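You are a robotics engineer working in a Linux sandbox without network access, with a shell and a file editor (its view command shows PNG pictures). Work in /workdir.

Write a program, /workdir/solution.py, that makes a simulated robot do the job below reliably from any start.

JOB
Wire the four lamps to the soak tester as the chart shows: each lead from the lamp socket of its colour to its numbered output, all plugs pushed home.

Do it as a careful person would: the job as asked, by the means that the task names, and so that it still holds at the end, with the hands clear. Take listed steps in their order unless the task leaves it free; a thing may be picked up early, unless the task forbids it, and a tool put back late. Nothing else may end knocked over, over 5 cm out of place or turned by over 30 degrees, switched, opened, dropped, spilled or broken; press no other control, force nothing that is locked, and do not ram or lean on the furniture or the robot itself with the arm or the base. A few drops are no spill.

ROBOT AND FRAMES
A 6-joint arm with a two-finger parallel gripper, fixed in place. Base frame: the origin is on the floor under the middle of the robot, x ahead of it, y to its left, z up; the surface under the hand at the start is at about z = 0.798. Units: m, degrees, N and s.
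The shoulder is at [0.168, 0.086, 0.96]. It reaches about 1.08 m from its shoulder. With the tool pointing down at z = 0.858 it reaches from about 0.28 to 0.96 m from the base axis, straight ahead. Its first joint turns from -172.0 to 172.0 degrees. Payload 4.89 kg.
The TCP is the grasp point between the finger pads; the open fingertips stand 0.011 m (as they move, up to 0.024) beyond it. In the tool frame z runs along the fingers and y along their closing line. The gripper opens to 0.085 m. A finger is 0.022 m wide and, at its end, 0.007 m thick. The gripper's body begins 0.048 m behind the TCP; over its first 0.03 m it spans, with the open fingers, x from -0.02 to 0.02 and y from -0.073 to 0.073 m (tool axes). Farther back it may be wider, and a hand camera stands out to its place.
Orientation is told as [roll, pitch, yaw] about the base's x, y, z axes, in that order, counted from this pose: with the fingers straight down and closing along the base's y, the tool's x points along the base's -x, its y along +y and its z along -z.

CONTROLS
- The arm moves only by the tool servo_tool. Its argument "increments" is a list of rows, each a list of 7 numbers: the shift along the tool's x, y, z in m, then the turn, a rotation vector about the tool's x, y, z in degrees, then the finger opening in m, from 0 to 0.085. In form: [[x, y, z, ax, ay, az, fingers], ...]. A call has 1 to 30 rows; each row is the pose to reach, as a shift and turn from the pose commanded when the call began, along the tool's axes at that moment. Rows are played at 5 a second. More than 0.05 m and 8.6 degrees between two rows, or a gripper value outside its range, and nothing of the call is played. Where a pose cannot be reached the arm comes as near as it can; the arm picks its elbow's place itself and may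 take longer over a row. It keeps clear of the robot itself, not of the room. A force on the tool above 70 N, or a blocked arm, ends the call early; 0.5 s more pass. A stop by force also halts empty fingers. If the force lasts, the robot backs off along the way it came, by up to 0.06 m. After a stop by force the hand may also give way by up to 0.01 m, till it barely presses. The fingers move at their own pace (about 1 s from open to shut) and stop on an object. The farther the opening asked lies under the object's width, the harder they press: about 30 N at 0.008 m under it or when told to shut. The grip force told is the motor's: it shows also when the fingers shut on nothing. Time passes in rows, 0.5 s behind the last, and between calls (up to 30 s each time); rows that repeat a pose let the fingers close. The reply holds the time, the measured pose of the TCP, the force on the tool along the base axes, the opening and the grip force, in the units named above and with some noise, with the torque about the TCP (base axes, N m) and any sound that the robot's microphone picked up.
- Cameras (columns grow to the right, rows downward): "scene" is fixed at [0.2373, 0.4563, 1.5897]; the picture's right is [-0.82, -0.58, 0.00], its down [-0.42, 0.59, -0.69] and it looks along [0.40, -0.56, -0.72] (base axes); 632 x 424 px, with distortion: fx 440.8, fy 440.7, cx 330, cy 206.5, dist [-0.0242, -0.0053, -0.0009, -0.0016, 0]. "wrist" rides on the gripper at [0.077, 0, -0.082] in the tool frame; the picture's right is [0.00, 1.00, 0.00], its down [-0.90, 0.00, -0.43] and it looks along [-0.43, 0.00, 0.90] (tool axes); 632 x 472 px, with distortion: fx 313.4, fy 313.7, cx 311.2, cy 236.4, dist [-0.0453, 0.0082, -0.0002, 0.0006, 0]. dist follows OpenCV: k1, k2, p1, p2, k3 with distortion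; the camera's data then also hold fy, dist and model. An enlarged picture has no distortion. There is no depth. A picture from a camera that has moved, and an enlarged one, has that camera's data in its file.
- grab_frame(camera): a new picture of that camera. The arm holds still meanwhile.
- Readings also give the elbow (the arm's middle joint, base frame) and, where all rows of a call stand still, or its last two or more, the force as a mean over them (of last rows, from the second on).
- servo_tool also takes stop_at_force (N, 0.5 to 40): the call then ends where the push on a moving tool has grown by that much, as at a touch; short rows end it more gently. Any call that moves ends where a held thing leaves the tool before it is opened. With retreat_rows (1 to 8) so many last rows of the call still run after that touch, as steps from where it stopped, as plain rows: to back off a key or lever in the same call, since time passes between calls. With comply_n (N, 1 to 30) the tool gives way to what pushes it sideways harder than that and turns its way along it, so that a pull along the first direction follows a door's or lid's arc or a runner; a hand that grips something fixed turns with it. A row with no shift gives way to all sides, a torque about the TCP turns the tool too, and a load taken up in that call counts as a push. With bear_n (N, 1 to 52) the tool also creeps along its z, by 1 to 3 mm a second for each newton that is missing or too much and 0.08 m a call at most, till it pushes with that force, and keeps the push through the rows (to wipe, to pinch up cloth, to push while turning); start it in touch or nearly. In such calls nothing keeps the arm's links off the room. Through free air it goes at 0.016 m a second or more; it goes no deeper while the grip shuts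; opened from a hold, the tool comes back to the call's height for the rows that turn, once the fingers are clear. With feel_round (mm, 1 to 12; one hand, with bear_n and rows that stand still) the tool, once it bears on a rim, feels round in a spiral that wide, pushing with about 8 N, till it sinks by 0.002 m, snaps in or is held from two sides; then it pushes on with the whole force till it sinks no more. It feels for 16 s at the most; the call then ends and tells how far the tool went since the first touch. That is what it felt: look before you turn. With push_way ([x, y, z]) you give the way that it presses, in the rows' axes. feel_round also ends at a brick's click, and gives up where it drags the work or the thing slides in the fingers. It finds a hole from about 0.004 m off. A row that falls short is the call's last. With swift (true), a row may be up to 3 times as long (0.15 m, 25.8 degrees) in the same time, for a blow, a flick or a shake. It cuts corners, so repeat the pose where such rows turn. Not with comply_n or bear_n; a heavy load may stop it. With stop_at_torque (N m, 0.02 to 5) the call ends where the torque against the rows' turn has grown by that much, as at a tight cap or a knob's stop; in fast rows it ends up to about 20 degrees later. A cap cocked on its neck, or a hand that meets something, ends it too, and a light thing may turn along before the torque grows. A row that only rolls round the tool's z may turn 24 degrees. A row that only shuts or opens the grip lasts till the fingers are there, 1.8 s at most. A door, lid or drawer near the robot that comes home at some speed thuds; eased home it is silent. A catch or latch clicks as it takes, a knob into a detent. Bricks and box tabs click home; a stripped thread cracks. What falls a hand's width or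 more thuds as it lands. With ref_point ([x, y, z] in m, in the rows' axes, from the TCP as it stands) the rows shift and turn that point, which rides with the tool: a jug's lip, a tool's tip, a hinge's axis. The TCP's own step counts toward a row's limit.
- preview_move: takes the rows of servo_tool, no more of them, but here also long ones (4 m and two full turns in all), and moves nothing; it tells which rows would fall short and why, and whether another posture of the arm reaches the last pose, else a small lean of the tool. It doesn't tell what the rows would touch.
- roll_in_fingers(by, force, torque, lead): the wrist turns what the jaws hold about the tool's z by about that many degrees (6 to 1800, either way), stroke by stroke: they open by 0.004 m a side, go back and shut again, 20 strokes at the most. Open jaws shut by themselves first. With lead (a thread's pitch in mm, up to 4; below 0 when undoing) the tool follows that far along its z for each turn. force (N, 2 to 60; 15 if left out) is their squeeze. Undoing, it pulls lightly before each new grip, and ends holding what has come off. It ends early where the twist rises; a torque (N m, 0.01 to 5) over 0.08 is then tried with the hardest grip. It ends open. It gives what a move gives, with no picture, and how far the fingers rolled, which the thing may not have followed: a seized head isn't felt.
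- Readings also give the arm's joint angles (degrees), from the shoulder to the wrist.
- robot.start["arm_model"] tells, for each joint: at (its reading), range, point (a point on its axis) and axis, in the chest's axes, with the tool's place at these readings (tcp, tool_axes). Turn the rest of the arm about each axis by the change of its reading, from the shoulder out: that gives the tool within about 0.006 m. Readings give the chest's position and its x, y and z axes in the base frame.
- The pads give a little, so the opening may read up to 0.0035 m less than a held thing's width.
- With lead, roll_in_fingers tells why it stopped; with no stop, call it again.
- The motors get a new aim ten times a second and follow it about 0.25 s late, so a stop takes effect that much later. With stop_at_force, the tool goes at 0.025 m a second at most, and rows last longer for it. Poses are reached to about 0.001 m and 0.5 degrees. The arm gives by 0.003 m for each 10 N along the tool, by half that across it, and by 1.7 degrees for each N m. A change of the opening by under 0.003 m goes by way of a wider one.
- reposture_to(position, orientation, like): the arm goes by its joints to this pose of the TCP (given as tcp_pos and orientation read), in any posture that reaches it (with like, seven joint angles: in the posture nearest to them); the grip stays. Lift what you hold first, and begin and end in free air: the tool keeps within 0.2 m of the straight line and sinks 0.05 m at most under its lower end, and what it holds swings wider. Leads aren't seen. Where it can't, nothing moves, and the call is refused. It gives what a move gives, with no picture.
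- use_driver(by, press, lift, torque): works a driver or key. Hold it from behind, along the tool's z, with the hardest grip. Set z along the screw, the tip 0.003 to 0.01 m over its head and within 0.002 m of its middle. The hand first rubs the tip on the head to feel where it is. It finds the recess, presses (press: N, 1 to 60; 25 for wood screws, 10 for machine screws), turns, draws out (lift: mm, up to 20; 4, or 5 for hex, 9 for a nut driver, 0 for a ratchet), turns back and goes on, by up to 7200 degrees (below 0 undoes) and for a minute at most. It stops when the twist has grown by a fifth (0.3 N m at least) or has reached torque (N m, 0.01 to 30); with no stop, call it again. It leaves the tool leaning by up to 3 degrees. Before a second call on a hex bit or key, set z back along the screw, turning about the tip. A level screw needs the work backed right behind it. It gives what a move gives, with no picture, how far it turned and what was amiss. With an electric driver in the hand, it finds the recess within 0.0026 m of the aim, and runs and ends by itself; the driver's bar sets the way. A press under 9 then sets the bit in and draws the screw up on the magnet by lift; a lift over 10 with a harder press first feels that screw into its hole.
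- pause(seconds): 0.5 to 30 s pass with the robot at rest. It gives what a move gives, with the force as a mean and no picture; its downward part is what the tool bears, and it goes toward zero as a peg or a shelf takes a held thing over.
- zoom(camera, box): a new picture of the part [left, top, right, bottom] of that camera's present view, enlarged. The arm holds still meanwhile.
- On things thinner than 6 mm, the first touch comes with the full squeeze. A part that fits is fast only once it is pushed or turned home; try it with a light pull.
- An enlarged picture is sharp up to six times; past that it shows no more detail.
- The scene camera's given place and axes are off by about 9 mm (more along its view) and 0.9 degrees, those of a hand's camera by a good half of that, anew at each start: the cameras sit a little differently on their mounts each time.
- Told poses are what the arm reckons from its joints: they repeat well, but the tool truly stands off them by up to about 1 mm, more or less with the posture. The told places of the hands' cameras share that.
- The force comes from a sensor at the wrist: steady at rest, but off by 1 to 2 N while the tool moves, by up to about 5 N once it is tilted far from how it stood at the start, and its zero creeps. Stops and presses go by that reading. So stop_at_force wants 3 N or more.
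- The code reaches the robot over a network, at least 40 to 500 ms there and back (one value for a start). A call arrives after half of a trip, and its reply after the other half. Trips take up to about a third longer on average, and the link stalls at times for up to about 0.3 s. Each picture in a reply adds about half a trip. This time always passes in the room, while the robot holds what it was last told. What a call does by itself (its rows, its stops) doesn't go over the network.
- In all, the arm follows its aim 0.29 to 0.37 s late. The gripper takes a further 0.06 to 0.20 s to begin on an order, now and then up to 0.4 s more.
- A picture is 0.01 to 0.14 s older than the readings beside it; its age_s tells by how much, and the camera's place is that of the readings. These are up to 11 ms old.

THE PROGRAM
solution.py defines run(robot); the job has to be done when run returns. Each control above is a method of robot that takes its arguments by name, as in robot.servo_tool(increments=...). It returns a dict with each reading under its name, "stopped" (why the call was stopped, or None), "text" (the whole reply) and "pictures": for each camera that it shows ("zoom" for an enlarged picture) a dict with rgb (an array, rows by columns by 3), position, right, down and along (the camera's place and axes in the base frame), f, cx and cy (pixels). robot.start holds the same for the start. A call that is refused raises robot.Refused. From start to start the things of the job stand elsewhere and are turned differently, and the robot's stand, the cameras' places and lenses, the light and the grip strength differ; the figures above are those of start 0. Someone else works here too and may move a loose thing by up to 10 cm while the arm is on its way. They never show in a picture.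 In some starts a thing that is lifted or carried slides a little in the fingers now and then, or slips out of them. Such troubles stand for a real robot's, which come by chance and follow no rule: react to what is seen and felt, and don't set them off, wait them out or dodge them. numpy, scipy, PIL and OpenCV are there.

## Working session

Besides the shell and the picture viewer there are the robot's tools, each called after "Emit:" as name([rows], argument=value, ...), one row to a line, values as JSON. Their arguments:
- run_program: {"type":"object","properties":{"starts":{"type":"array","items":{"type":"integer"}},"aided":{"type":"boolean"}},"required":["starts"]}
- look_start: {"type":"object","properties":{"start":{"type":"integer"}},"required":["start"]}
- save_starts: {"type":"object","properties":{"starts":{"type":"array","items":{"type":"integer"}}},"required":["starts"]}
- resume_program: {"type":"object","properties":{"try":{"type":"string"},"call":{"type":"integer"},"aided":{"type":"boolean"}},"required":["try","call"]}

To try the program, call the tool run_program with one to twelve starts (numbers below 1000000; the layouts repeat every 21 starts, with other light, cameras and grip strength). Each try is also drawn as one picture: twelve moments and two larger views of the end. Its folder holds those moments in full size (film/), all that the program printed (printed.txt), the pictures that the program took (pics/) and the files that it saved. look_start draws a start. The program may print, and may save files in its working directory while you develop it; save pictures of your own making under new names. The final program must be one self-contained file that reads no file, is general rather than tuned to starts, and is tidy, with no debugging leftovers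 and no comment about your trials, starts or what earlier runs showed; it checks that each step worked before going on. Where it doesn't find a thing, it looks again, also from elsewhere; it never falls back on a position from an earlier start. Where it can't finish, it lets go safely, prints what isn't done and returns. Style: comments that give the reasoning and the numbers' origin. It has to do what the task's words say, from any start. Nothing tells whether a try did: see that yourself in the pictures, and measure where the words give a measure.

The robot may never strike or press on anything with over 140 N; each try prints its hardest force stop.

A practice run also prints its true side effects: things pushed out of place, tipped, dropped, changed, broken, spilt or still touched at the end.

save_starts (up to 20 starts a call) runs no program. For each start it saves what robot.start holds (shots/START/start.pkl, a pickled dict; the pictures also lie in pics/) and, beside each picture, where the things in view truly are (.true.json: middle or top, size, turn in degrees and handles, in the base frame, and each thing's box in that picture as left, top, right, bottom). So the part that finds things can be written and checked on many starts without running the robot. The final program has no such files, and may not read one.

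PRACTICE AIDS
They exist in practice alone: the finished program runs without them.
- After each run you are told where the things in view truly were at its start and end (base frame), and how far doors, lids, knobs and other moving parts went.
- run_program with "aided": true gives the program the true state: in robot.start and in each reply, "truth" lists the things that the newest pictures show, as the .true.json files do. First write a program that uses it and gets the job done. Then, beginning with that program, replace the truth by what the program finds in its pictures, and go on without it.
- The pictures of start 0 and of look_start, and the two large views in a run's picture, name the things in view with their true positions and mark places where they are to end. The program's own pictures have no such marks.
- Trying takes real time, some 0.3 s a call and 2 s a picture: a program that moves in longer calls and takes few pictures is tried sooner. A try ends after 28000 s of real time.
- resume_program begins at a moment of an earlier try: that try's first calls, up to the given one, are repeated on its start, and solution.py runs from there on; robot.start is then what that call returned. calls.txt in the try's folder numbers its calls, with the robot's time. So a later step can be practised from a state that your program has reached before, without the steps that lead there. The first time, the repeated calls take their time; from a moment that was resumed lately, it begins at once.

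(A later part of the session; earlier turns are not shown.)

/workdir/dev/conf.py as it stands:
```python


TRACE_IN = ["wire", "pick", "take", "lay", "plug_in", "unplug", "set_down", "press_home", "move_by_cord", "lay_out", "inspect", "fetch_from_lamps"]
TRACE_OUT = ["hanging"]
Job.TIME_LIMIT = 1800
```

```bash
cd /workdir; ls; ls dev tmp | head -100; wc -l src/*.py; cat dev/build.sh; cat dev/e17.py
```

```text
dev
log.txt
pics
runs
shots
solution.py
src
start0
tmp
dev:
base.py
brief.sh
build.sh
conf.py
debug.py
e1.py
e10.py
e11.py
e12.py
e13.py
e14.py
e15.py
e16.py
e17.py
e18.py
e2.py
e3.py
e4.py
e5.py
e6.py
e7.py
e8.py
e9.py
ed.py
ev.sh
land.py
lib.py
lint.py
mont.py
pics.py
sum.sh

tmp:
F.pkl
a12.py
a13.py
a14.py
a15.py
a16.py
a17.py
a18.py
a19.py
b1.py
b2.py
b3.py
b4.py
b5.py
b6.py
b7.py
b8.py
b9.py
cal0.pkl
cases.pkl
crops.pkl
e30.py
e31.py
e32.py
e33.py
i1.py
l1.py
l2.py
l3.py
land0.pkl
land1.pkl
m.png
m_scene_0.png
m_scene_12.png
m_scene_18.png
m_scene_6.png
m_wrist_0.png
m_wrist_12.png
m_wrist_18.png
m_wrist_6.png
mont.py
o0.txt
o1.txt
o11_0.txt
o11_10.txt
o11_16.txt
o11_17.txt
o11_3.txt
o11_9.txt
o2.txt
oa.txt
res0.pkl
res1.pkl
rows.pkl
src_v1
src_v2
src_v3
src_v4
src_v5
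t1.py
t10.py
t11.py
t12.py
t13.py
t2.py
t3.py
   83 src/a_head.py
  234 src/b_arm.py
  278 src/c_view.py
  281 src/d_plug.py
   72 src/e_chart.py
  178 src/f_plan.py
  719 src/g_job.py
 1845 total
#!/bin/bash
cd /workdir
if [ "$1" = clean ]; then cat src/*.py | grep -v '# DEV$' > solution.py; else cat src/*.py dev/conf.py $1 dev/debug.py > solution.py; fi
python3 -c "compile(open('solution.py').read(),'s','exec')" && wc -l solution.py

_lay0 = Job.lay
_rng = np.random.default_rng()
def _lay(self, socket, tries):
    self.HANG_HEADING = int(_rng.choice([-124, -104]))
    log("VARIANT", self.HANG_HEADING)
    return _lay0(self, socket, tries)
Job.lay = _lay
```

```bash
cd /workdir; sed -n 1,420p src/g_job.py
```

```text
# ---------------------------------------------------------------- the job

class Job:
    """Each lead goes into the tester first.  On the way there its other end is laid
    on top of a lamp, where it is then picked up for the lamp's socket."""

    # Height of a carried plug over the sockets: the lead hangs 0.24 m down from it.
    CARRY_Z = 0.30
    HOVER = 0.015  # height of the pin over its socket, from where the hand camera sees both
    HOME = 0.0083  # a pin that is home reads 9.4 mm deep, give or take 0.35
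    # Where the free plug's pin is set down, as x and as y from the middle of a lamp.  The plug
    # comes to lie some 45 mm nearer to the tester and 24 mm towards -y, which is then amid the
    # lamp's flat top, 80 mm wide.  A lead that was bent before drifts less, so later tries differ.
    LANDINGS = ((-0.16, 0.024), (-0.16, 0.015), (-0.145, 0.024), (-0.16, 0.004), (-0.13, 0.018), (-0.145, -0.005))
    # The hand's heading while the lead hangs: half-way between the lamps and the row of outputs,
    # which leaves the cord just enough twist for its arch to lean towards the finished leads.
    HANG_HEADING = -124

    TIME_LIMIT = 2700  # seconds, three times what the job takes; then no new step is begun

    def __init__(self, robot):
        self.arm = Arm(robot)
        self.camera = Camera(robot, self.arm)
        self.start = robot.start
        self.mishaps = (Trouble, robot.Refused)
        self.bench = self.fixture = None
        self.wiring = {}      # tester socket -> lamp socket
        self.held = None      # the gripped plug, in tool axes
        self.lanes = []       # y of the strips of table where a lead can be put back, the freest first
        self.strayed = False  # whether a loose lead may have been left on the lamps
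        self.misses = []      # places of plugs that could not be picked up
        self.stuck = False    # whether a plugged lead's free end lies where it cannot be had

    def colour(self, socket):
        return COLOURS[self.wiring.get(socket, socket) % 2]

    # ---- getting about

    def go(self, stations, point=np.zeros(3), step=Arm.ROW_M):
        if not self.bench.clear(stations, point):
            raise Trouble("the way is not clear")
        self.arm.move(stations, point, step)

    def travel(self, p, r):
        stations = self.bench.route(p, r)
        if stations is None:
            raise Trouble("no clear way to the next place")
        self.arm.move(stations, rest=1)

    def aim(self, target, heading, slant, distance):
        """Point the camera at a place, from as near the wanted side as the arm allows."""
        self.arm.opening = 0.0  # shut fingers hide least, and hook no cord
        for turned, steeper in ((0, 0), (25, 0), (-25, 0), (0, 12), (0, -12), (50, 0), (-50, 0), (90, 0), (-90, 0)):
            stations = self.bench.route(*self.camera.pose_for(
                target, self.fixture.heading(heading + turned), slant + steeper, distance))
            if stations is not None:
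                return self.arm.move(stations, rest=1)
        raise Trouble("no clear way to a viewpoint")

    def picture(self, target, heading, slant, distance, radius):
        self.aim(target, heading, slant, distance)
        return self.camera.zoom(target, radius)

    def withdraw(self):
        """Open, and draw the fingers back along themselves so that they hook no cord."""
        arm = self.arm
        arm.grip(max(OPEN, arm.opening))
        self.held = None
        back = -arm.aim_r[:, 2]
        for offset in (0.08 * back, 0.05 * back, 0.025 * back + 0.03 * UP, 0.04 * UP):
            stations = [(arm.aim_p + offset, arm.aim_r)]
            if self.bench.clear(stations, margin=-0.001):
                return arm.move(stations, step=0.025)

    # ---- finding the fixture and reading the chart

    def sight_fixture(self):
        """The fixture's rough place, from the first pictures or from a look round."""
        arm, height = self.arm, 0.798  # the height that the task gives
        scene = self.start["pictures"]["scene"]
        views = [self.camera.look(), View(scene, colour_cast(scene))]
        fixture = max((find_fixture(view, height) for view in views), key=lambda found: found[1])[0]
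        shoulder = arm.model.points[0]
        for bearing in (0, -45, -90, 0, 45, 90):
            heading = turn(UP * bearing)[:, 0]
            target = np.r_[(shoulder + 0.55 * heading)[:2], height]
            stations = fixture is None and arm.swing(*self.camera.pose_for(target, heading, 20, 0.5))
            if stations and arm.allows(arm.rows(stations)):
                arm.move(stations, rest=1)
                fixture = find_fixture(self.camera.look(), height)[0]
        if fixture is None:
            raise Trouble("the lamp board is not in sight")
        return fixture

    def place(self, fixture):
        self.bench = self.bench or Bench(self.arm, fixture)
        self.fixture = self.bench.fixture = fixture

    def survey(self, aside):
        """Measure the fixture's place and the camera's mounting error, and read the chart.
        All viewpoints are turned by `aside` degrees."""
        self.place(self.sight_fixture())
        # A part of the row can be mistaken for its neighbour, so all eight rings must show.
        for slant in (12, 28, 40):
            self.aim(self.fixture.at([0.04, 0, 0]), aside, slant, 0.42)
            views = [self.camera.look()]
            fixture, rings = find_fixture(views[0], self.fixture.pose[2])
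            if fixture is not None:
                self.place(fixture)
            if rings == 8:
                break
        else:
            raise Trouble("the row of lamp sockets is not all in sight")
        for heading, slant, distance in ((-90, 12, 0.42), (-75, 45, 0.19), (0, 45, 0.36)):
            self.aim(self.fixture.at([0.06, 0, 0]), heading + aside, slant, distance)
            views.append(self.camera.look())
        fixture, mount_error, misfit = calibrate(views, self.fixture, self.camera.mount_error)
        if misfit > 0.5:
            raise Trouble("the pictures of the sockets disagree")
        self.place(fixture)
        self.camera.mount_error = mount_error
        self.read(views[-1])

    def read(self, plate_view):
        middle = self.fixture.at([0.21, -0.04, 0.03])
        for heading, slant, radius in ((0, 38, 0.21), (0, 28, 0.3), (-20, 35, 0.25), (20, 35, 0.25)):
            chart_view = self.picture(middle, heading, slant, 0.46, radius)
            for plate in (plate_view, chart_view):
                try:
                    self.bench.chart, outputs = read_chart(chart_view, plate, self.fixture)
                except Trouble as trouble:
                    print(f"Reading the chart: {trouble}.")
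                    continue
                self.wiring = {output: lamp for lamp, output in enumerate(outputs)}
                return
        raise Trouble("the chart cannot be read")

    # ---- picking up

    def seated_plugs(self):
        return [self.bench.plug_in(socket) for socket in self.bench.seated]

    def loose_things(self, view, colour):
        """The loose plugs of a colour in a picture, all loose plugs, and the cords."""
        seated = self.seated_plugs()
        found = {c: [settle(plug, view, self.fixture) for plug in find_plugs(view, c, self.fixture, seated)]
                 for c in COLOURS}
        plugs = found["orange"] + found["blue"]
        return found[colour], plugs, cord_points(view, self.fixture, plugs + seated)

    def best_grip(self, plug, socket, plugs=(), cords=np.zeros((0, 3))):
        others = [other for other in plugs if np.linalg.norm(other.centre - plug.centre) > 0.012]
        return next(self.bench.grips(plug, socket, others, cords), None)

    def missed(self, plug):
        """How often a pick went wrong at this place."""
        return sum(np.linalg.norm(place - plug.centre) < 0.01 for place in self.misses)

    def pick(self, grip, socket, views=(), neighbours=()):
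        """Look again from just before the grip, in case the plug was moved, and take it.  `neighbours`
        are plugs that the fingers may now hide.  On the lamps, the earlier `views` add the plug's
        height; there its own cord, which rises behind it, would seem to lie in the way, so only the
        table's cords are minded."""
        arm, colour = self.arm, self.colour(socket)
        self.misses.append(grip.seen.centre)
        arm.opening = grip.opening
        self.travel(*grip.backed(BACK_OFF))
        for _ in range(3):
            last, view = grip, self.camera.zoom(grip.seen.centre, 0.04)
            if views:  # of three pictures, two alone give a support under 0.6
                plug, things = fit_plug([view, *views], colour, last.seen, reach=0.004), ()
                found = plug.support > 0.62
            else:
                mine, plugs, cords = self.loose_things(view, colour)
                plug = min(mine, key=lambda p: np.linalg.norm(p.centre - last.seen.centre), default=None)
                found, things = plug is not None, ([*plugs, *neighbours], cords)
            log("pick sees", _show(plug), truth_near(last.seen.centre))  # DEV
            if not found:
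                raise Trouble(f"the {colour} plug is not where it was")
            grip = self.best_grip(plug, socket, *things)
            if grip is None:
                raise Trouble(f"there is no room for the fingers at the {colour} plug")
            arm.opening = grip.opening
            if np.linalg.norm(turn_of(last.r.T @ grip.r)) > 30 or arm.joints_along([grip.backed(0.0)]) is None:
                self.travel(*grip.backed(BACK_OFF))
            elif np.linalg.norm(grip.plug.centre - last.plug.centre) > 0.012:
                self.go([grip.backed(BACK_OFF)], step=0.02)
            else:
                break
        if not self.take(grip):
            raise Trouble(f"the fingers shut to {arm.width * 1000:.1f} mm, which is no plug")
        self.misses.pop()

    def take(self, grip):
        """Make a grip from just behind it; whether the fingers then hold a plug."""
        arm = self.arm
        arm.move([grip.backed(0.02)], step=0.02, rest=1)
        sag = arm.aim_p - arm.p
        # In the last 3 mm, a touch is only the fingertips on the surface under the plug.
        if arm.feel(grip.p + sag, grip.r, 7) and np.linalg.norm(arm.p - grip.p) > 0.003:
            raise Trouble("the fingers landed on something")
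        held = grip.plug.seen_from(arm.p, arm.r)
        arm.grip(0.0)
        log("closed", arm.width, arm.force)  # DEV
        if self.has_plug():
            # The fingers centre the plug and line it up, so only its place in their plane counts.
            self.held = Plug(held.centre * [1, 0, 1], held.pin * [1, 0, 1])
        return self.has_plug()

    def has_plug(self):
        return abs(self.arm.width - 2 * PLUG_R + 0.0005) < 0.0022  # the pads give a little

    def has_anything(self):
        return self.arm.width > 0.0008

    # ---- finding a loose lead

    def table_places(self, colour):
        """Places beside the fixture to look for loose leads, the colour's usual side first."""
        side = 1 if colour == "orange" else -1
        return [self.fixture.at([0, side * y, TABLE_Z]) for y in (0.36, 0.48, -0.36, -0.48)]

    def fetch_from_table(self, socket):
        """Take a lead that lies beside the fixture by one of its plugs; False if there is none to take."""
        colour, local = self.colour(socket), self.fixture.local
        for place in self.table_places(colour):
            self.aim(place, 90 * np.sign(local(place)[1]), 18, 0.35)
            mine, plugs, cords = self.loose_things(self.camera.look(), colour)
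            grips = [self.best_grip(plug, socket, plugs, cords) for plug in mine
                     if abs(local(plug.centre)[1]) > 0.24 and self.missed(plug) < 2]
            log("table", [(_show(g.plug), round(g.cost, 1)) if g else None for g in grips])  # DEV
            if any(grips):
                # The nearest lead goes first, so that no lead is dragged across another.
                grip = min(filter(None, grips), key=lambda grip: (
                    grip.cost + 15 * abs(local(grip.seen.centre)[1]) + 5 * self.missed(grip.seen)))
                self.note_lanes(grip.seen.centre, cords)
                self.pick(grip, socket, neighbours=[plug for plug in plugs if plug is not grip.seen])
                return True
        return False

    def note_lanes(self, taken, cords):
        """Rank the table's lanes by how few cords cross them once the lead at `taken` is gone."""
        own, y = self.fixture.local(taken)[1], self.fixture.local(cords)[:, 1]
        y = y[np.abs(y - own) > 0.015]
        # From 7 cm beside the board, which leaves room for the hand, to the table's end.
        self.lanes = sorted(np.sign(own) * np.arange(0.32, 0.55, 0.02), key=lambda lane: np.sum(np.abs(y - lane) < 0.025))

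    def plugs_on_lamps(self, colour, y):
        """The loose plugs that lie on top of the fixture about this y, the nearest first, each
        with its two pictures.  One from above finds a plug; one from the side tells its height."""
        fixture = self.fixture
        place = fixture.at([-0.07, y, STRIP_Z])
        top = self.picture(place, 0, 10, 0.33, 0.15)
        log("top", truth_of(colour))  # DEV
        sockets = [self.bench.plug_in(s) for s in self.bench.seated | set(range(8))]
        lines = []
        for pixel, half_width in thick_spots(top, colour):
            ray = top.rays(pixel)[0]
            line = top.p + ray * (fixture.pose[2] + np.arange(0.0, 0.035, 0.003)[:, None] - top.p[2]) / ray[2]
            x, y, _ = fixture.local(line[5])
            if (half_width > 0.6 * PLUG_R * top.scale(line[5]) and x < 0.11 and abs(y) < 0.245
                    and not in_line(top, ray, sockets, 0.02)):
                lines.append(line)
        for line in sorted(lines, key=lambda line: np.linalg.norm(line[5] - place))[:3]:
            side = self.picture(line[5], -110, 45, 0.21, 0.07)
            plug = plug_at([top, side], colour, line)
            log("side", _show(plug))  # DEV
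            if plug is not None:
                yield plug, (top, side)

    def fetch_from_lamps(self, socket):
        """Take a lead that was left on the lamps by one of its plugs; False if there is none to take."""
        for y in (0.12, -0.12):
            for plug, views in self.plugs_on_lamps(self.colour(socket), y):
                grip = self.missed(plug) < 2 and self.best_grip(plug, socket)
                if grip:
                    self.pick(grip, socket, views)
                    return True
        return False

    def move_by_cord(self, colour, places):
        """Pinch a cord at one of the places and lay its lead out afresh; False if none is to be had."""
        arm, fixture = self.arm, self.fixture
        for place in places:
            views = [self.picture(place, heading, slant, 0.33, 0.16) for heading, slant in ((0, 8), (-90, 30), (0, 38))]
            _, plugs, cords = self.loose_things(views[0], colour)
            # Only a cord that lies flat shows at the same place from all sides.  Those among
            # the sockets belong to leads that are plugged in.
            x, y, _ = fixture.local(cords).T
            flat = np.min([view.sample(colour, cords, 0.0) for view in views], axis=0) > PURE[colour]
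            points = cords[flat & ((x < -0.05) | (np.abs(y) > 0.255))][::5]
            pose = self.bench.pinch(points[np.argsort(np.linalg.norm(points - place, axis=1))], plugs, cords)
            log("cords", len(cords), len(points), pose and fixture.local(pose[0]))  # DEV
            if pose is None:
                continue
            if abs(fixture.local(place)[1]) > 0.255:
                self.note_lanes(pose[0], cords)
            (p, r), arm.opening = pose, PINCH
            self.travel(p + 0.06 * UP, r)
            arm.move([(p + 0.03 * UP, r)], rest=1)
            if arm.feel(p - 0.003 * UP, r, 4) and arm.p[2] > p[2] + 0.003:
                raise Trouble("the fingers landed on something")
            arm.move([(arm.p + 0.0005 * UP, r)])
            arm.grip(0.0)
            log("pinched", arm.width, arm.p - p, arm.force)  # DEV
            if not self.has_anything():
                raise Trouble("the fingers missed the cord")
            self.held = Plug([0, 0, TIP_Z], [1, 0, 0])
            self.lay_out()
            return True
        return False

    def fetch(self, socket):
        """Take a loose lead of the socket's colour by one of its plugs.  Where no plug has room
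        round it, a lead is first moved by its cord."""
        colour = self.colour(socket)
        if self.strayed:  # it must not stay on the lamps, to be taken for another lead's free end
            if self.fetch_from_lamps(socket):
                return
            self.move_by_cord(colour, [self.fixture.at([-0.11, y, STRIP_Z]) for y in (0.12, -0.12)])
        if not (self.fetch_from_table(socket)
                or self.move_by_cord(colour, self.table_places(colour)) and self.fetch_from_table(socket)):
            self.strayed = True  # so the next try searches the lamps too
            raise Trouble(f"no loose {colour} lead can be had")

    # ---- laying the free end

    def landing(self, socket, tries):
        """Where to let the free end down.  The cord draws it a third of the way to the output's column."""
        x, aside = self.LANDINGS[tries % len(self.LANDINGS)]
        column = SOCKETS[socket, 1]
        lamp = min(LAMP_Y, key=lambda y: abs(y - column))
        return self.fixture.at([x, lamp + aside - (column - lamp) / 3, STRIP_Z])

    def descent(self, target, hang, socket, final, heading):
        """Stations of the held plug.  It stands the free one on the target and circles down about it
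        at the lead's length, so that the free one tips over after it and is never pushed."""
        mouth = self.fixture.sockets[socket]
        down, end = target + (PLUG_HALF + PIN - 0.002) * UP - hang, mouth + 0.06 * UP
        first = unit(down - target)
        sweep = turn_of(turn_onto(first, unit(end - target)))
        circle = [target + radius * turn(sweep * share) @ first
                  for share, radius in ((0.25, 0.243), (0.5, 0.248), (0.75, 0.25))]
        # The plug's back leans towards the target, so the cord falls that way, clear of the hand.
        tilt = np.cross(UP, level(target - mouth))
        swivel = turn_of(turn_onto(level(final[:, 2]), self.fixture.heading(heading)))
        return [(place, turn(tilt * lean) @ turn(swivel * share) @ final)
                for place, lean, share in zip([down, *circle, end], (32, 32, 30, 25, 0), (1, 1, 1, 0.5, 0))]

    def lay(self, socket, tries):
        """Lift the lead clear, let its free end down on a lamp, and go on to the socket."""
        arm, fixture, centre = self.arm, self.fixture, self.held.centre
        # A board that stands close leaves the upper arm little room, so the end may have to land further on.
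        for final, further, turned in itertools.product(self.plugging_axes(socket), (0, 0.015, 0.03, 0.05), (0, 15, -15)):
            target, heading = self.landing(socket, tries) + further * fixture.x, self.HANG_HEADING + turned
            hang = 0.055 * fixture.heading(heading - 30) - 0.21 * UP  # about here hangs the free plug, from the held one
            stations = self.descent(target, hang, socket, final, heading)
            if self.hoist(np.r_[stations[0][0][:2], fixture.pose[2] + self.CARRY_Z], stations):
                break
        else:
            raise Trouble("no clear way to lift the lead")
        log("laying", further, turned, fixture.local(final[:, 2] + fixture.pose[:3]))  # DEV
        arm.rest(6.0)  # the swing takes this long to die away
        if not self.has_plug():
            raise Trouble("the plug has slipped")
        (down, _), *circle = self.descent(target, self.hanging(self.colour(socket), hang), socket, final, heading)
        if not self.bench.clear([(down, arm.aim_r), *circle], centre, margin=0.0):
            (down, _), *circle = stations
        arm.glide([down + 0.02 * UP, down], centre, step=0.012)
        arm.move(circle, centre, step=0.02)

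    def hoist(self, above, then):
        """Raise the held lead until it hangs free, and take its plug across to a place from which
        that can follow the stations `then`.  False if there is no such way."""
        arm, fixture, centre, r = self.arm, self.fixture, self.held.centre, then[0][1]
        start, end = (arm.aim_p + 0.03 * UP, arm.aim_r), (above - r @ centre, r)
        q, q_end, onward = arm.joints_along([start]), arm.model.solve(*end), arm.rows(then, centre, start=end)
        if q is None or q_end is None or not self.bench.passable(onward, q_end, 0.002):
            return False
        y, z = fixture.local(arm.aim_p)[1], fixture.local(above)[2]
        for x in (-0.09, -0.04, 0.02, 0.08):
            for inward in (0.0, 0.5, 1.0):  # it must hang before it comes to the board's edge
                top = fixture.at([x, y - inward * (y - np.clip(y, -0.29, 0.29)), z])
                rising = arm.swing(top - r @ centre, r, start, q[0])
                if rising and self.bench.clear([start, *rising, end, *onward], margin=0.002):
                    arm.move([(*start, 0.015), *rising], step=0.03)
                    arm.glide([above], centre)
                    return True
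        return False

    def hanging(self, colour, hang):
        """Where the free plug hangs, from the held one; `hang` if it is not to be seen."""
        held = self.held.placed(self.arm.p, self.arm.r).centre
        view = self.camera.zoom(held + hang, 0.06)
        sockets = [self.bench.plug_in(socket) for socket in range(16)]
        for pixel, half_width in sorted(thick_spots(view, colour), key=lambda spot: -spot[1]):
            ray = view.rays(pixel)[0]
            guess = view.p + ray * (held[2] + hang[2] - view.p[2]) / ray[2]
            if (0.7 < half_width / (PLUG_R * view.scale(guess)) < 1.3 and not in_line(view, ray, sockets)
                    and np.linalg.norm(guess - held - hang) < 0.05):
                plug = fit_plug([view], colour, Plug(guess, -UP), reach=0.005, slack=(0.004, 5.0))
                return (plug.centre if plug.support > 0.6 else guess) - held
        return hang

    def carry_to(self, socket, anchor):
        """Take the second end to its socket, over the arches of the leads already there."""
        arm, r = self.arm, self.plugging_axes(socket)[0]
        here, mouth = self.held.placed(arm.aim_p, arm.aim_r).centre, self.fixture.sockets[socket]
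        slack = here + 0.03 * UP + 0.015 * level(self.fixture.sockets[anchor] - here)
        top = mouth + 0.11 * UP - 0.03 * level(r[:, 2])
        self.go([(slack, arm.aim_r, 0.015), (top, r)], self.held.centre, step=0.025)
        self.stand_off(socket)

    def stand_off(self, socket):
        """Come down short of the socket.  Going on level from there, the hand pushes other
        cords aside, where from above it would press them down and catch them under the plug."""
        r, hover = self.arm.aim_r, self.fixture.sockets[socket] + self.HOVER * UP
        for back in (0.035, 0.02, 0.0):
```

```bash
cd /workdir; sed -n 420,720p src/g_job.py
```

```text
        for back in (0.035, 0.02, 0.0):
            stations = [(hover - back * level(r[:, 2]), r)]
            if self.bench.clear(stations + [(hover, r)], self.held.tip, margin=0.001):
                return self.arm.move(stations, self.held.tip, step=0.025)

    # ---- plugging in

    def plugging_axes(self, socket):
        """All tool axes that get the held plug home, or else far enough in to stand for a fresh grip."""
        for depth in (PIN, 0.006):
            options = list(self.bench.plugging_axes(self.held, socket, depth))
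            if options:
                return options
        raise Trouble("the plug sits badly in the fingers")

    def line_up(self, socket):
        """Hover over the socket and measure the plug in the fingers.  Gives the socket's
        place, corrected sideways by the same picture, and the tool axes."""
        arm, mouth, hidden = self.arm, self.fixture.sockets[socket], 0
        for _ in range(5):
            r = min(self.plugging_axes(socket), key=lambda r: np.linalg.norm(turn_of(arm.aim_r.T @ r)))
            if np.linalg.norm(turn_of(arm.aim_r.T @ r)) > 45:
                raise Trouble("the plug sits badly in the fingers")
            arm.move([(mouth + self.HOVER * UP, r)], self.held.tip, step=0.015, rest=2)
            arm.recentre()
            view = self.camera.zoom(mouth + 0.022 * UP, 0.04)
            if not self.has_plug():
                raise Trouble("the plug has slipped")
            seen = fit_held(view, self.colour(socket), self.held.placed(arm.p, arm.r))
            seen, across = seen and seen.seen_from(arm.p, arm.r), np.cross([0, 1, 0], self.held.pin)
            log("held:", seen and "slide %.1f depth %.1f y %.1f tilt %.1f" % ((seen.tip - self.held.tip) @ self.held.pin * 1e3, (seen.tip - self.held.tip) @ across * 1e3, seen.centre[1] * 1e3, np.degrees(np.arcsin(seen.pin @ across))))  # DEV
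            # Half a pad's width off, it would not be held: then another cord has spoilt the picture.
            if seen is None or abs((seen.centre - self.held.centre) @ across) > FINGER_HALF:
                hidden += 1
                if hidden == 2:
                    break
                self.stand_off(socket)
            elif abs((seen.tip - self.held.tip) @ across) < 0.0015 and abs(seen.pin @ across) < 0.07:
                # That depth and a tilt of 4 degrees are within the picture's doubt.
                self.held = Plug(seen.centre - across * ((seen.centre - self.held.centre) @ across), self.held.pin)
                break
            else:
                self.held = Plug(seen.centre, seen.pin * [1, 0, 1])
        ring = find_ring(view, socket, mouth, 0.004)
        log("ring", None if ring is None else (ring - mouth) @ np.c_[level(r[:, 2]), r[:, 1]] * 1e3)  # DEV
        if ring is None:  # then the fingers' middle is the better guide
            self.held = Plug(self.held.centre * [1, 0, 1], self.held.pin)
            return mouth, r
        return mouth + r[:, 1] * ((ring - mouth) @ r[:, 1]), r

    def push(self, mouth, r, depth):
        """Aim the pin this deep into a socket; gives the depth reached.  The arm yields by
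        about 0.45 mm for each newton, so the aim sets the force."""
        arm = self.arm
        poses = arm.rows([(mouth - depth * UP, r)], self.held.tip, 0.003)
        if not arm.play(poses + poses[-1:] * 2) and not self.has_plug():
            raise Trouble(f"the plug left the fingers: {arm.stopped}")
        log("push", round(depth * 1e3, 1), (self.held.placed(arm.p, arm.r).tip - mouth) @ np.c_[level(r[:, 2]), r[:, 1], UP] * 1e3, arm.force)  # DEV
        return mouth[2] - self.held.placed(arm.p, arm.r).tip[2]

    def insert(self, mouth, r):
        """Feel for the socket and push the pin in; gives the place where it went in, or None."""
        arm = self.arm
        # The picture tells least along the fingers' heading, so the pin tries that way first.
        for ahead, aside in ((0, 0), (2, 0), (-2, 0), (0, 2), (0, -2), (4, 0), (-4, 0),
                             (2, 2), (-2, -2), (2, -2), (-2, 2), (6, 0), (-6, 0)):
            aim = mouth + (ahead * level(r[:, 2]) + aside * r[:, 1]) * 1e-3
            lifted = np.r_[(arm.aim_p + arm.aim_r @ self.held.tip)[:2], mouth[2] + 0.003]
            arm.move([(lifted, r), (aim + 0.003 * UP, r)], self.held.tip, step=0.008)
            # The socket's face stops the pin within 1 mm and its rim within 2.  Its mouth lets
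            # the pin in under about 6 N, and the plug snaps home under about 12 N.
            if all(self.push(aim, r, depth) > least
                   for depth, least in ((0.0045, 0.001), (0.007, 0.0022), (0.0155, 0.005))):
                return aim
        return None

    def pull(self, socket):
        """Draw the held plug straight up, out of the socket."""
        arm = self.arm
        pops = arm.sounds["pop"]
        arm.play(arm.rows([(arm.p + 0.025 * UP, arm.aim_r)], step=0.005))
        popped, arm.sounds["pop"] = arm.sounds["pop"] > pops, pops  # this pop is meant
        if not popped and not self.has_plug():
            self.held = None
            raise Trouble("the fingers slipped off the plug")
        self.bench.seated.discard(socket)

    def plug_in(self, socket):
        """Push the held plug home.  If it stops short, another cord may be caught under it
        or under the fingers, so it is drawn out and brought up again from the side."""
        arm = self.arm
        for last in (False, False, True):
            mouth, r = self.line_up(socket)
            room = next(self.bench.plugging_axes(self.held, socket), None) is not None
            snaps, aim = arm.sounds["snap"], self.insert(mouth, r)
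            if aim is not None:
                self.bench.seated.add(socket)
                if arm.sounds["snap"] == snaps:
                    self.push(aim, r, 0.02)
                home = self.ease_off(aim, r) > self.HOME and arm.sounds["snap"] > snaps
                if home or last or not room:
                    break
            self.pull(socket)
            self.stand_off(socket)
        else:
            raise Trouble("the pin does not find the socket")
        self.withdraw()
        if not home:  # the fingertips may have been in the way
            self.attempt("Pressing a plug home", self.press_home, socket)
        if arm.sounds["snap"] == snaps:
            self.unplug(socket)
            raise Trouble("the plug does not snap home")

    def ease_off(self, mouth, r):
        """Take the push back to about 2 N, so that the opening hand does not spring; gives the pin's depth."""
        return self.push(mouth, r, mouth[2] - self.held.placed(self.arm.p, self.arm.r).tip[2] + 0.001)

    def hold(self, socket, higher=0.0):
        """Take hold of the plug that stands in a socket."""
        arm, plug = self.arm, Plug(self.bench.plug_in(socket).along(-higher), -UP)
        # Along the row of outputs the hand would lie on the neighbours' cords.
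        roomiest = self.fixture.heading(0 if socket < 8 else -40)
        for slant in (SLANT, 35, 30):
            r = max(self.bench.plugging_axes(Grip(plug, self.fixture.x, slant).held, socket),
                    key=lambda r: r[:, 2] @ roomiest, default=None)
            if r is not None:
                break
        else:
            raise Trouble("there is no room to take hold of the plug")
        grip = Grip(plug, -level(r[:, 2]), slant)
        arm.opening = grip.opening
        self.travel(*grip.backed(BACK_OFF))
        if not self.take(grip):
            if arm.width < PLUG_R:
                self.bench.seated.discard(socket)
            raise Trouble("the fingers found no plug in the socket")

    def press_home(self, socket):
        """Push a plug that stands in its socket to the end, with a grip 4 mm higher than usual."""
        self.hold(socket, 0.004)
        mouth, r = self.fixture.sockets[socket], self.arm.aim_r
        self.push(mouth, r, 0.018)  # 26 N if it is home already
        self.ease_off(mouth, r)
        self.withdraw()

    def unplug(self, socket):
        """Take hold of a seated plug and pull it out."""
        self.hold(socket)
        self.pull(socket)

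    # ---- mishaps

    def lying(self, place, heading, slant=SLANT):
        """A grip on a plug that lies flat, 1 mm over a place in the fixture's frame."""
        return Grip(Plug(self.fixture.at(place) + (PLUG_R + 0.001) * UP, self.fixture.heading(heading)), UP, slant)

    def lay_out(self):
        """Lift the held lead clear and draw it out along a free lane of the table, to be gripped afresh."""
        arm, fixture, centre = self.arm, self.fixture, self.held.centre
        for lane in self.lanes:
            for heading in np.sign(lane) * np.array([-35, -70, 35, 70]):
                grip = self.lying([0.13, lane, TABLE_Z], heading, 70)  # steep, to keep the wrist off the table
                # The free end touches down at about x = -0.14; from then on it is only ever pulled.
                down = [(grip.p + grip.r @ centre - back * fixture.x + up * UP, grip.r)
                        for back, up in ((0.2, 0.25), (0.07, 0.17), (0, 0.03))]
                if self.hoist(fixture.at([-0.07, lane, self.CARRY_Z]), down):
                    arm.rest(4.0)
                    arm.move(down, centre, step=0.02)
                    arm.feel(grip.p, grip.r, 4)
                    self.strayed = not self.has_anything()
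                    return self.withdraw()
        self.set_down(fixture.local(arm.aim_p)[1])

    def set_down(self, y):
        """Lower the held plug onto the lamp nearest to this y, to be gripped afresh."""
        arm = self.arm
        place = [-0.095, min(STRIP_Y, key=lambda strip: abs(strip - y)), STRIP_Z]
        risen = (arm.aim_p + max(0.03, 0.1 - self.fixture.local(arm.aim_p)[2]) * UP, arm.aim_r)
        grips = [self.lying(place, heading) for heading in range(0, 360, 30)]
        for grip in sorted(grips, key=lambda grip: np.linalg.norm(turn_of(arm.aim_r.T @ grip.r))):
            stations = [risen, (grip.p + 0.07 * UP, grip.r), (grip.p + 0.025 * UP, grip.r)]
            if self.bench.clear(stations):
                arm.move(stations, step=0.025, rest=1)
                arm.feel(grip.p, grip.r, 4)
                break
        self.withdraw()

    def attempt(self, what, step, *arguments, put_down=None):
        """Run a step.  After a mishap in it, tell so, `put_down` what the fingers still hold,
        and draw back for the next try."""
        try:
            step(*arguments)
            return True
        except self.mishaps as trouble:
            print(f"{what}: {trouble}.")
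        self.arm.rest(0.5)
        holding = self.held is not None and self.has_anything()
        for tidy in filter(None, [holding and put_down, self.bench and self.withdraw]):
            try:
                tidy()
                break
            except self.mishaps as trouble:
                print(f"Letting go: {trouble}.")
        return False

    # ---- the order of work

    def first_end(self, output, anchor, tries):
        """Put a lead into the output, with its free end laid ready.  The lead is a loose one,
        or the one in socket `anchor`, whose free end cannot be had as it lies."""
        if anchor is None:
            self.fetch(output)
        else:
            self.unplug(anchor)
        self.strayed = True  # until it is in the socket or back on the table
        self.lay(output, tries)
        self.plug_in(output)
        self.strayed = output not in self.bench.seated

    def second_end(self, anchor, socket):
        """Put the free end of the lead in socket `anchor` into its own socket."""
        found = (found for found in self.plugs_on_lamps(self.colour(socket), SOCKETS[anchor, 1])
                 if np.linalg.norm(found[0].centre - self.fixture.sockets[anchor]) < CORD_LENGTH)
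        plug, views = next(found, (None, None))
        # A plug that lies among the sockets may have its cord round another.
        grip = plug and self.fixture.local(plug.centre)[0] < -0.035 and self.missed(plug) < 2 and self.best_grip(plug, socket)
        if not grip:
            self.stuck = True
            raise Trouble("the free end cannot be gripped where it lies")
        self.pick(grip, socket, views)
        self.carry_to(socket, anchor)
        self.plug_in(socket)

    def wire(self, output):
        """Connect one output to its lamp socket, from whatever state its lead is in."""
        lamp, seated, what = self.wiring[output], self.bench.seated, f"Output {output - 7}"
        layings, fumbles, self.stuck = 0, 0, False
        while self.arm.time < self.TIME_LIMIT:
            if self.arm.sounds["pop"]:  # some plug was pulled out by its cord
                self.attempt("Checking the plugs", self.inspect)
            anchor = next((socket for socket in (output, lamp) if socket in seated), None)
            if output in seated and lamp in seated:
                return
            if anchor is not None and not self.stuck and fumbles < 3:
                self.attempt(what, self.second_end, anchor, output + lamp - anchor,
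                             put_down=functools.partial(self.set_down, SOCKETS[anchor, 1]))
                fumbles += 1
            elif layings < len(self.LANDINGS):
                self.attempt(what, self.first_end, output, anchor, layings, put_down=self.lay_out)
                layings, fumbles, self.stuck = layings + 1, 0, False
            else:
                return

    def inspect(self):
        """Look whether all plugs are still home.  Each was heard and felt to snap in, so one that is
        hidden from all sides is pressed again only if a pop was heard that nothing else explains."""
        pops = self.arm.sounds.pop("pop", 0)
        shown = {socket: set() for socket in self.bench.seated}
        for heading, slant in ((0, 45), (-30, 42), (30, 42), (-60, 45), (60, 45), (0, 34)):
            for y in LAMP_Y:
                near = [s for s in shown if abs(SOCKETS[s, 1] - y) < PITCH and not shown[s] & {"home", "empty"}]
                if near:
                    view = self.picture(self.fixture.at([0.04, y, 0.025]), heading, slant, 0.27, 0.065)
                    for s in near:
                        shown[s].add(socket_shows(view, s, self.colour(s), self.fixture.sockets[s]))
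                    log("inspect", heading, slant, y, {s: shown[s] for s in near if "home" not in shown[s]})  # DEV
        empty = {s for s in shown if "empty" in shown[s]}
        high = {s for s in shown if "high" in shown[s] and not shown[s] & {"home", "empty"}}
        hidden = {s for s in shown if shown[s] == {None}}
        log("verdict", pops, empty, high, hidden)  # DEV
        self.bench.seated -= empty
        for socket in high | hidden if pops > len(empty | high) else high:
            self.attempt("A plug that is not seen to be home", self.press_home, socket)

    def unwired(self):
        return [output for output, lamp in self.wiring.items() if not {output, lamp} <= self.bench.seated]

    def work(self):
        if not any(self.attempt("Finding the fixture and the chart", self.survey, aside) for aside in (0, 15, -15, 0)):
            return
        for _ in range(3):
            # From the last output to the first, so that the hand has the free ones to lean over.
            for output in sorted(self.unwired(), reverse=True):
                self.wire(output)
            checked = self.attempt("Checking the plugs", self.inspect) and not self.arm.sounds["pop"]
            if checked and not self.unwired() or self.arm.time > self.TIME_LIMIT:
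                break
        self.attempt("Leaving", self.aim, self.fixture.at([0.04, 0, 0]), 0, 30, 0.42)


def run(robot):
    job = Job(robot)
    job.work()
    if not job.wiring:
        print("Not done: the lamp board or the chart could not be made out, so nothing was wired.")
    for output in job.unwired():
        lamp = job.wiring[output]
        print(f"Not done: lamp {'ABCD'[lamp // 2]}, {job.colour(lamp)} lead, to output {output - 7}.")
    if job.wiring and not job.unwired():
        print("All eight leads are plugged in as the chart shows.")
```

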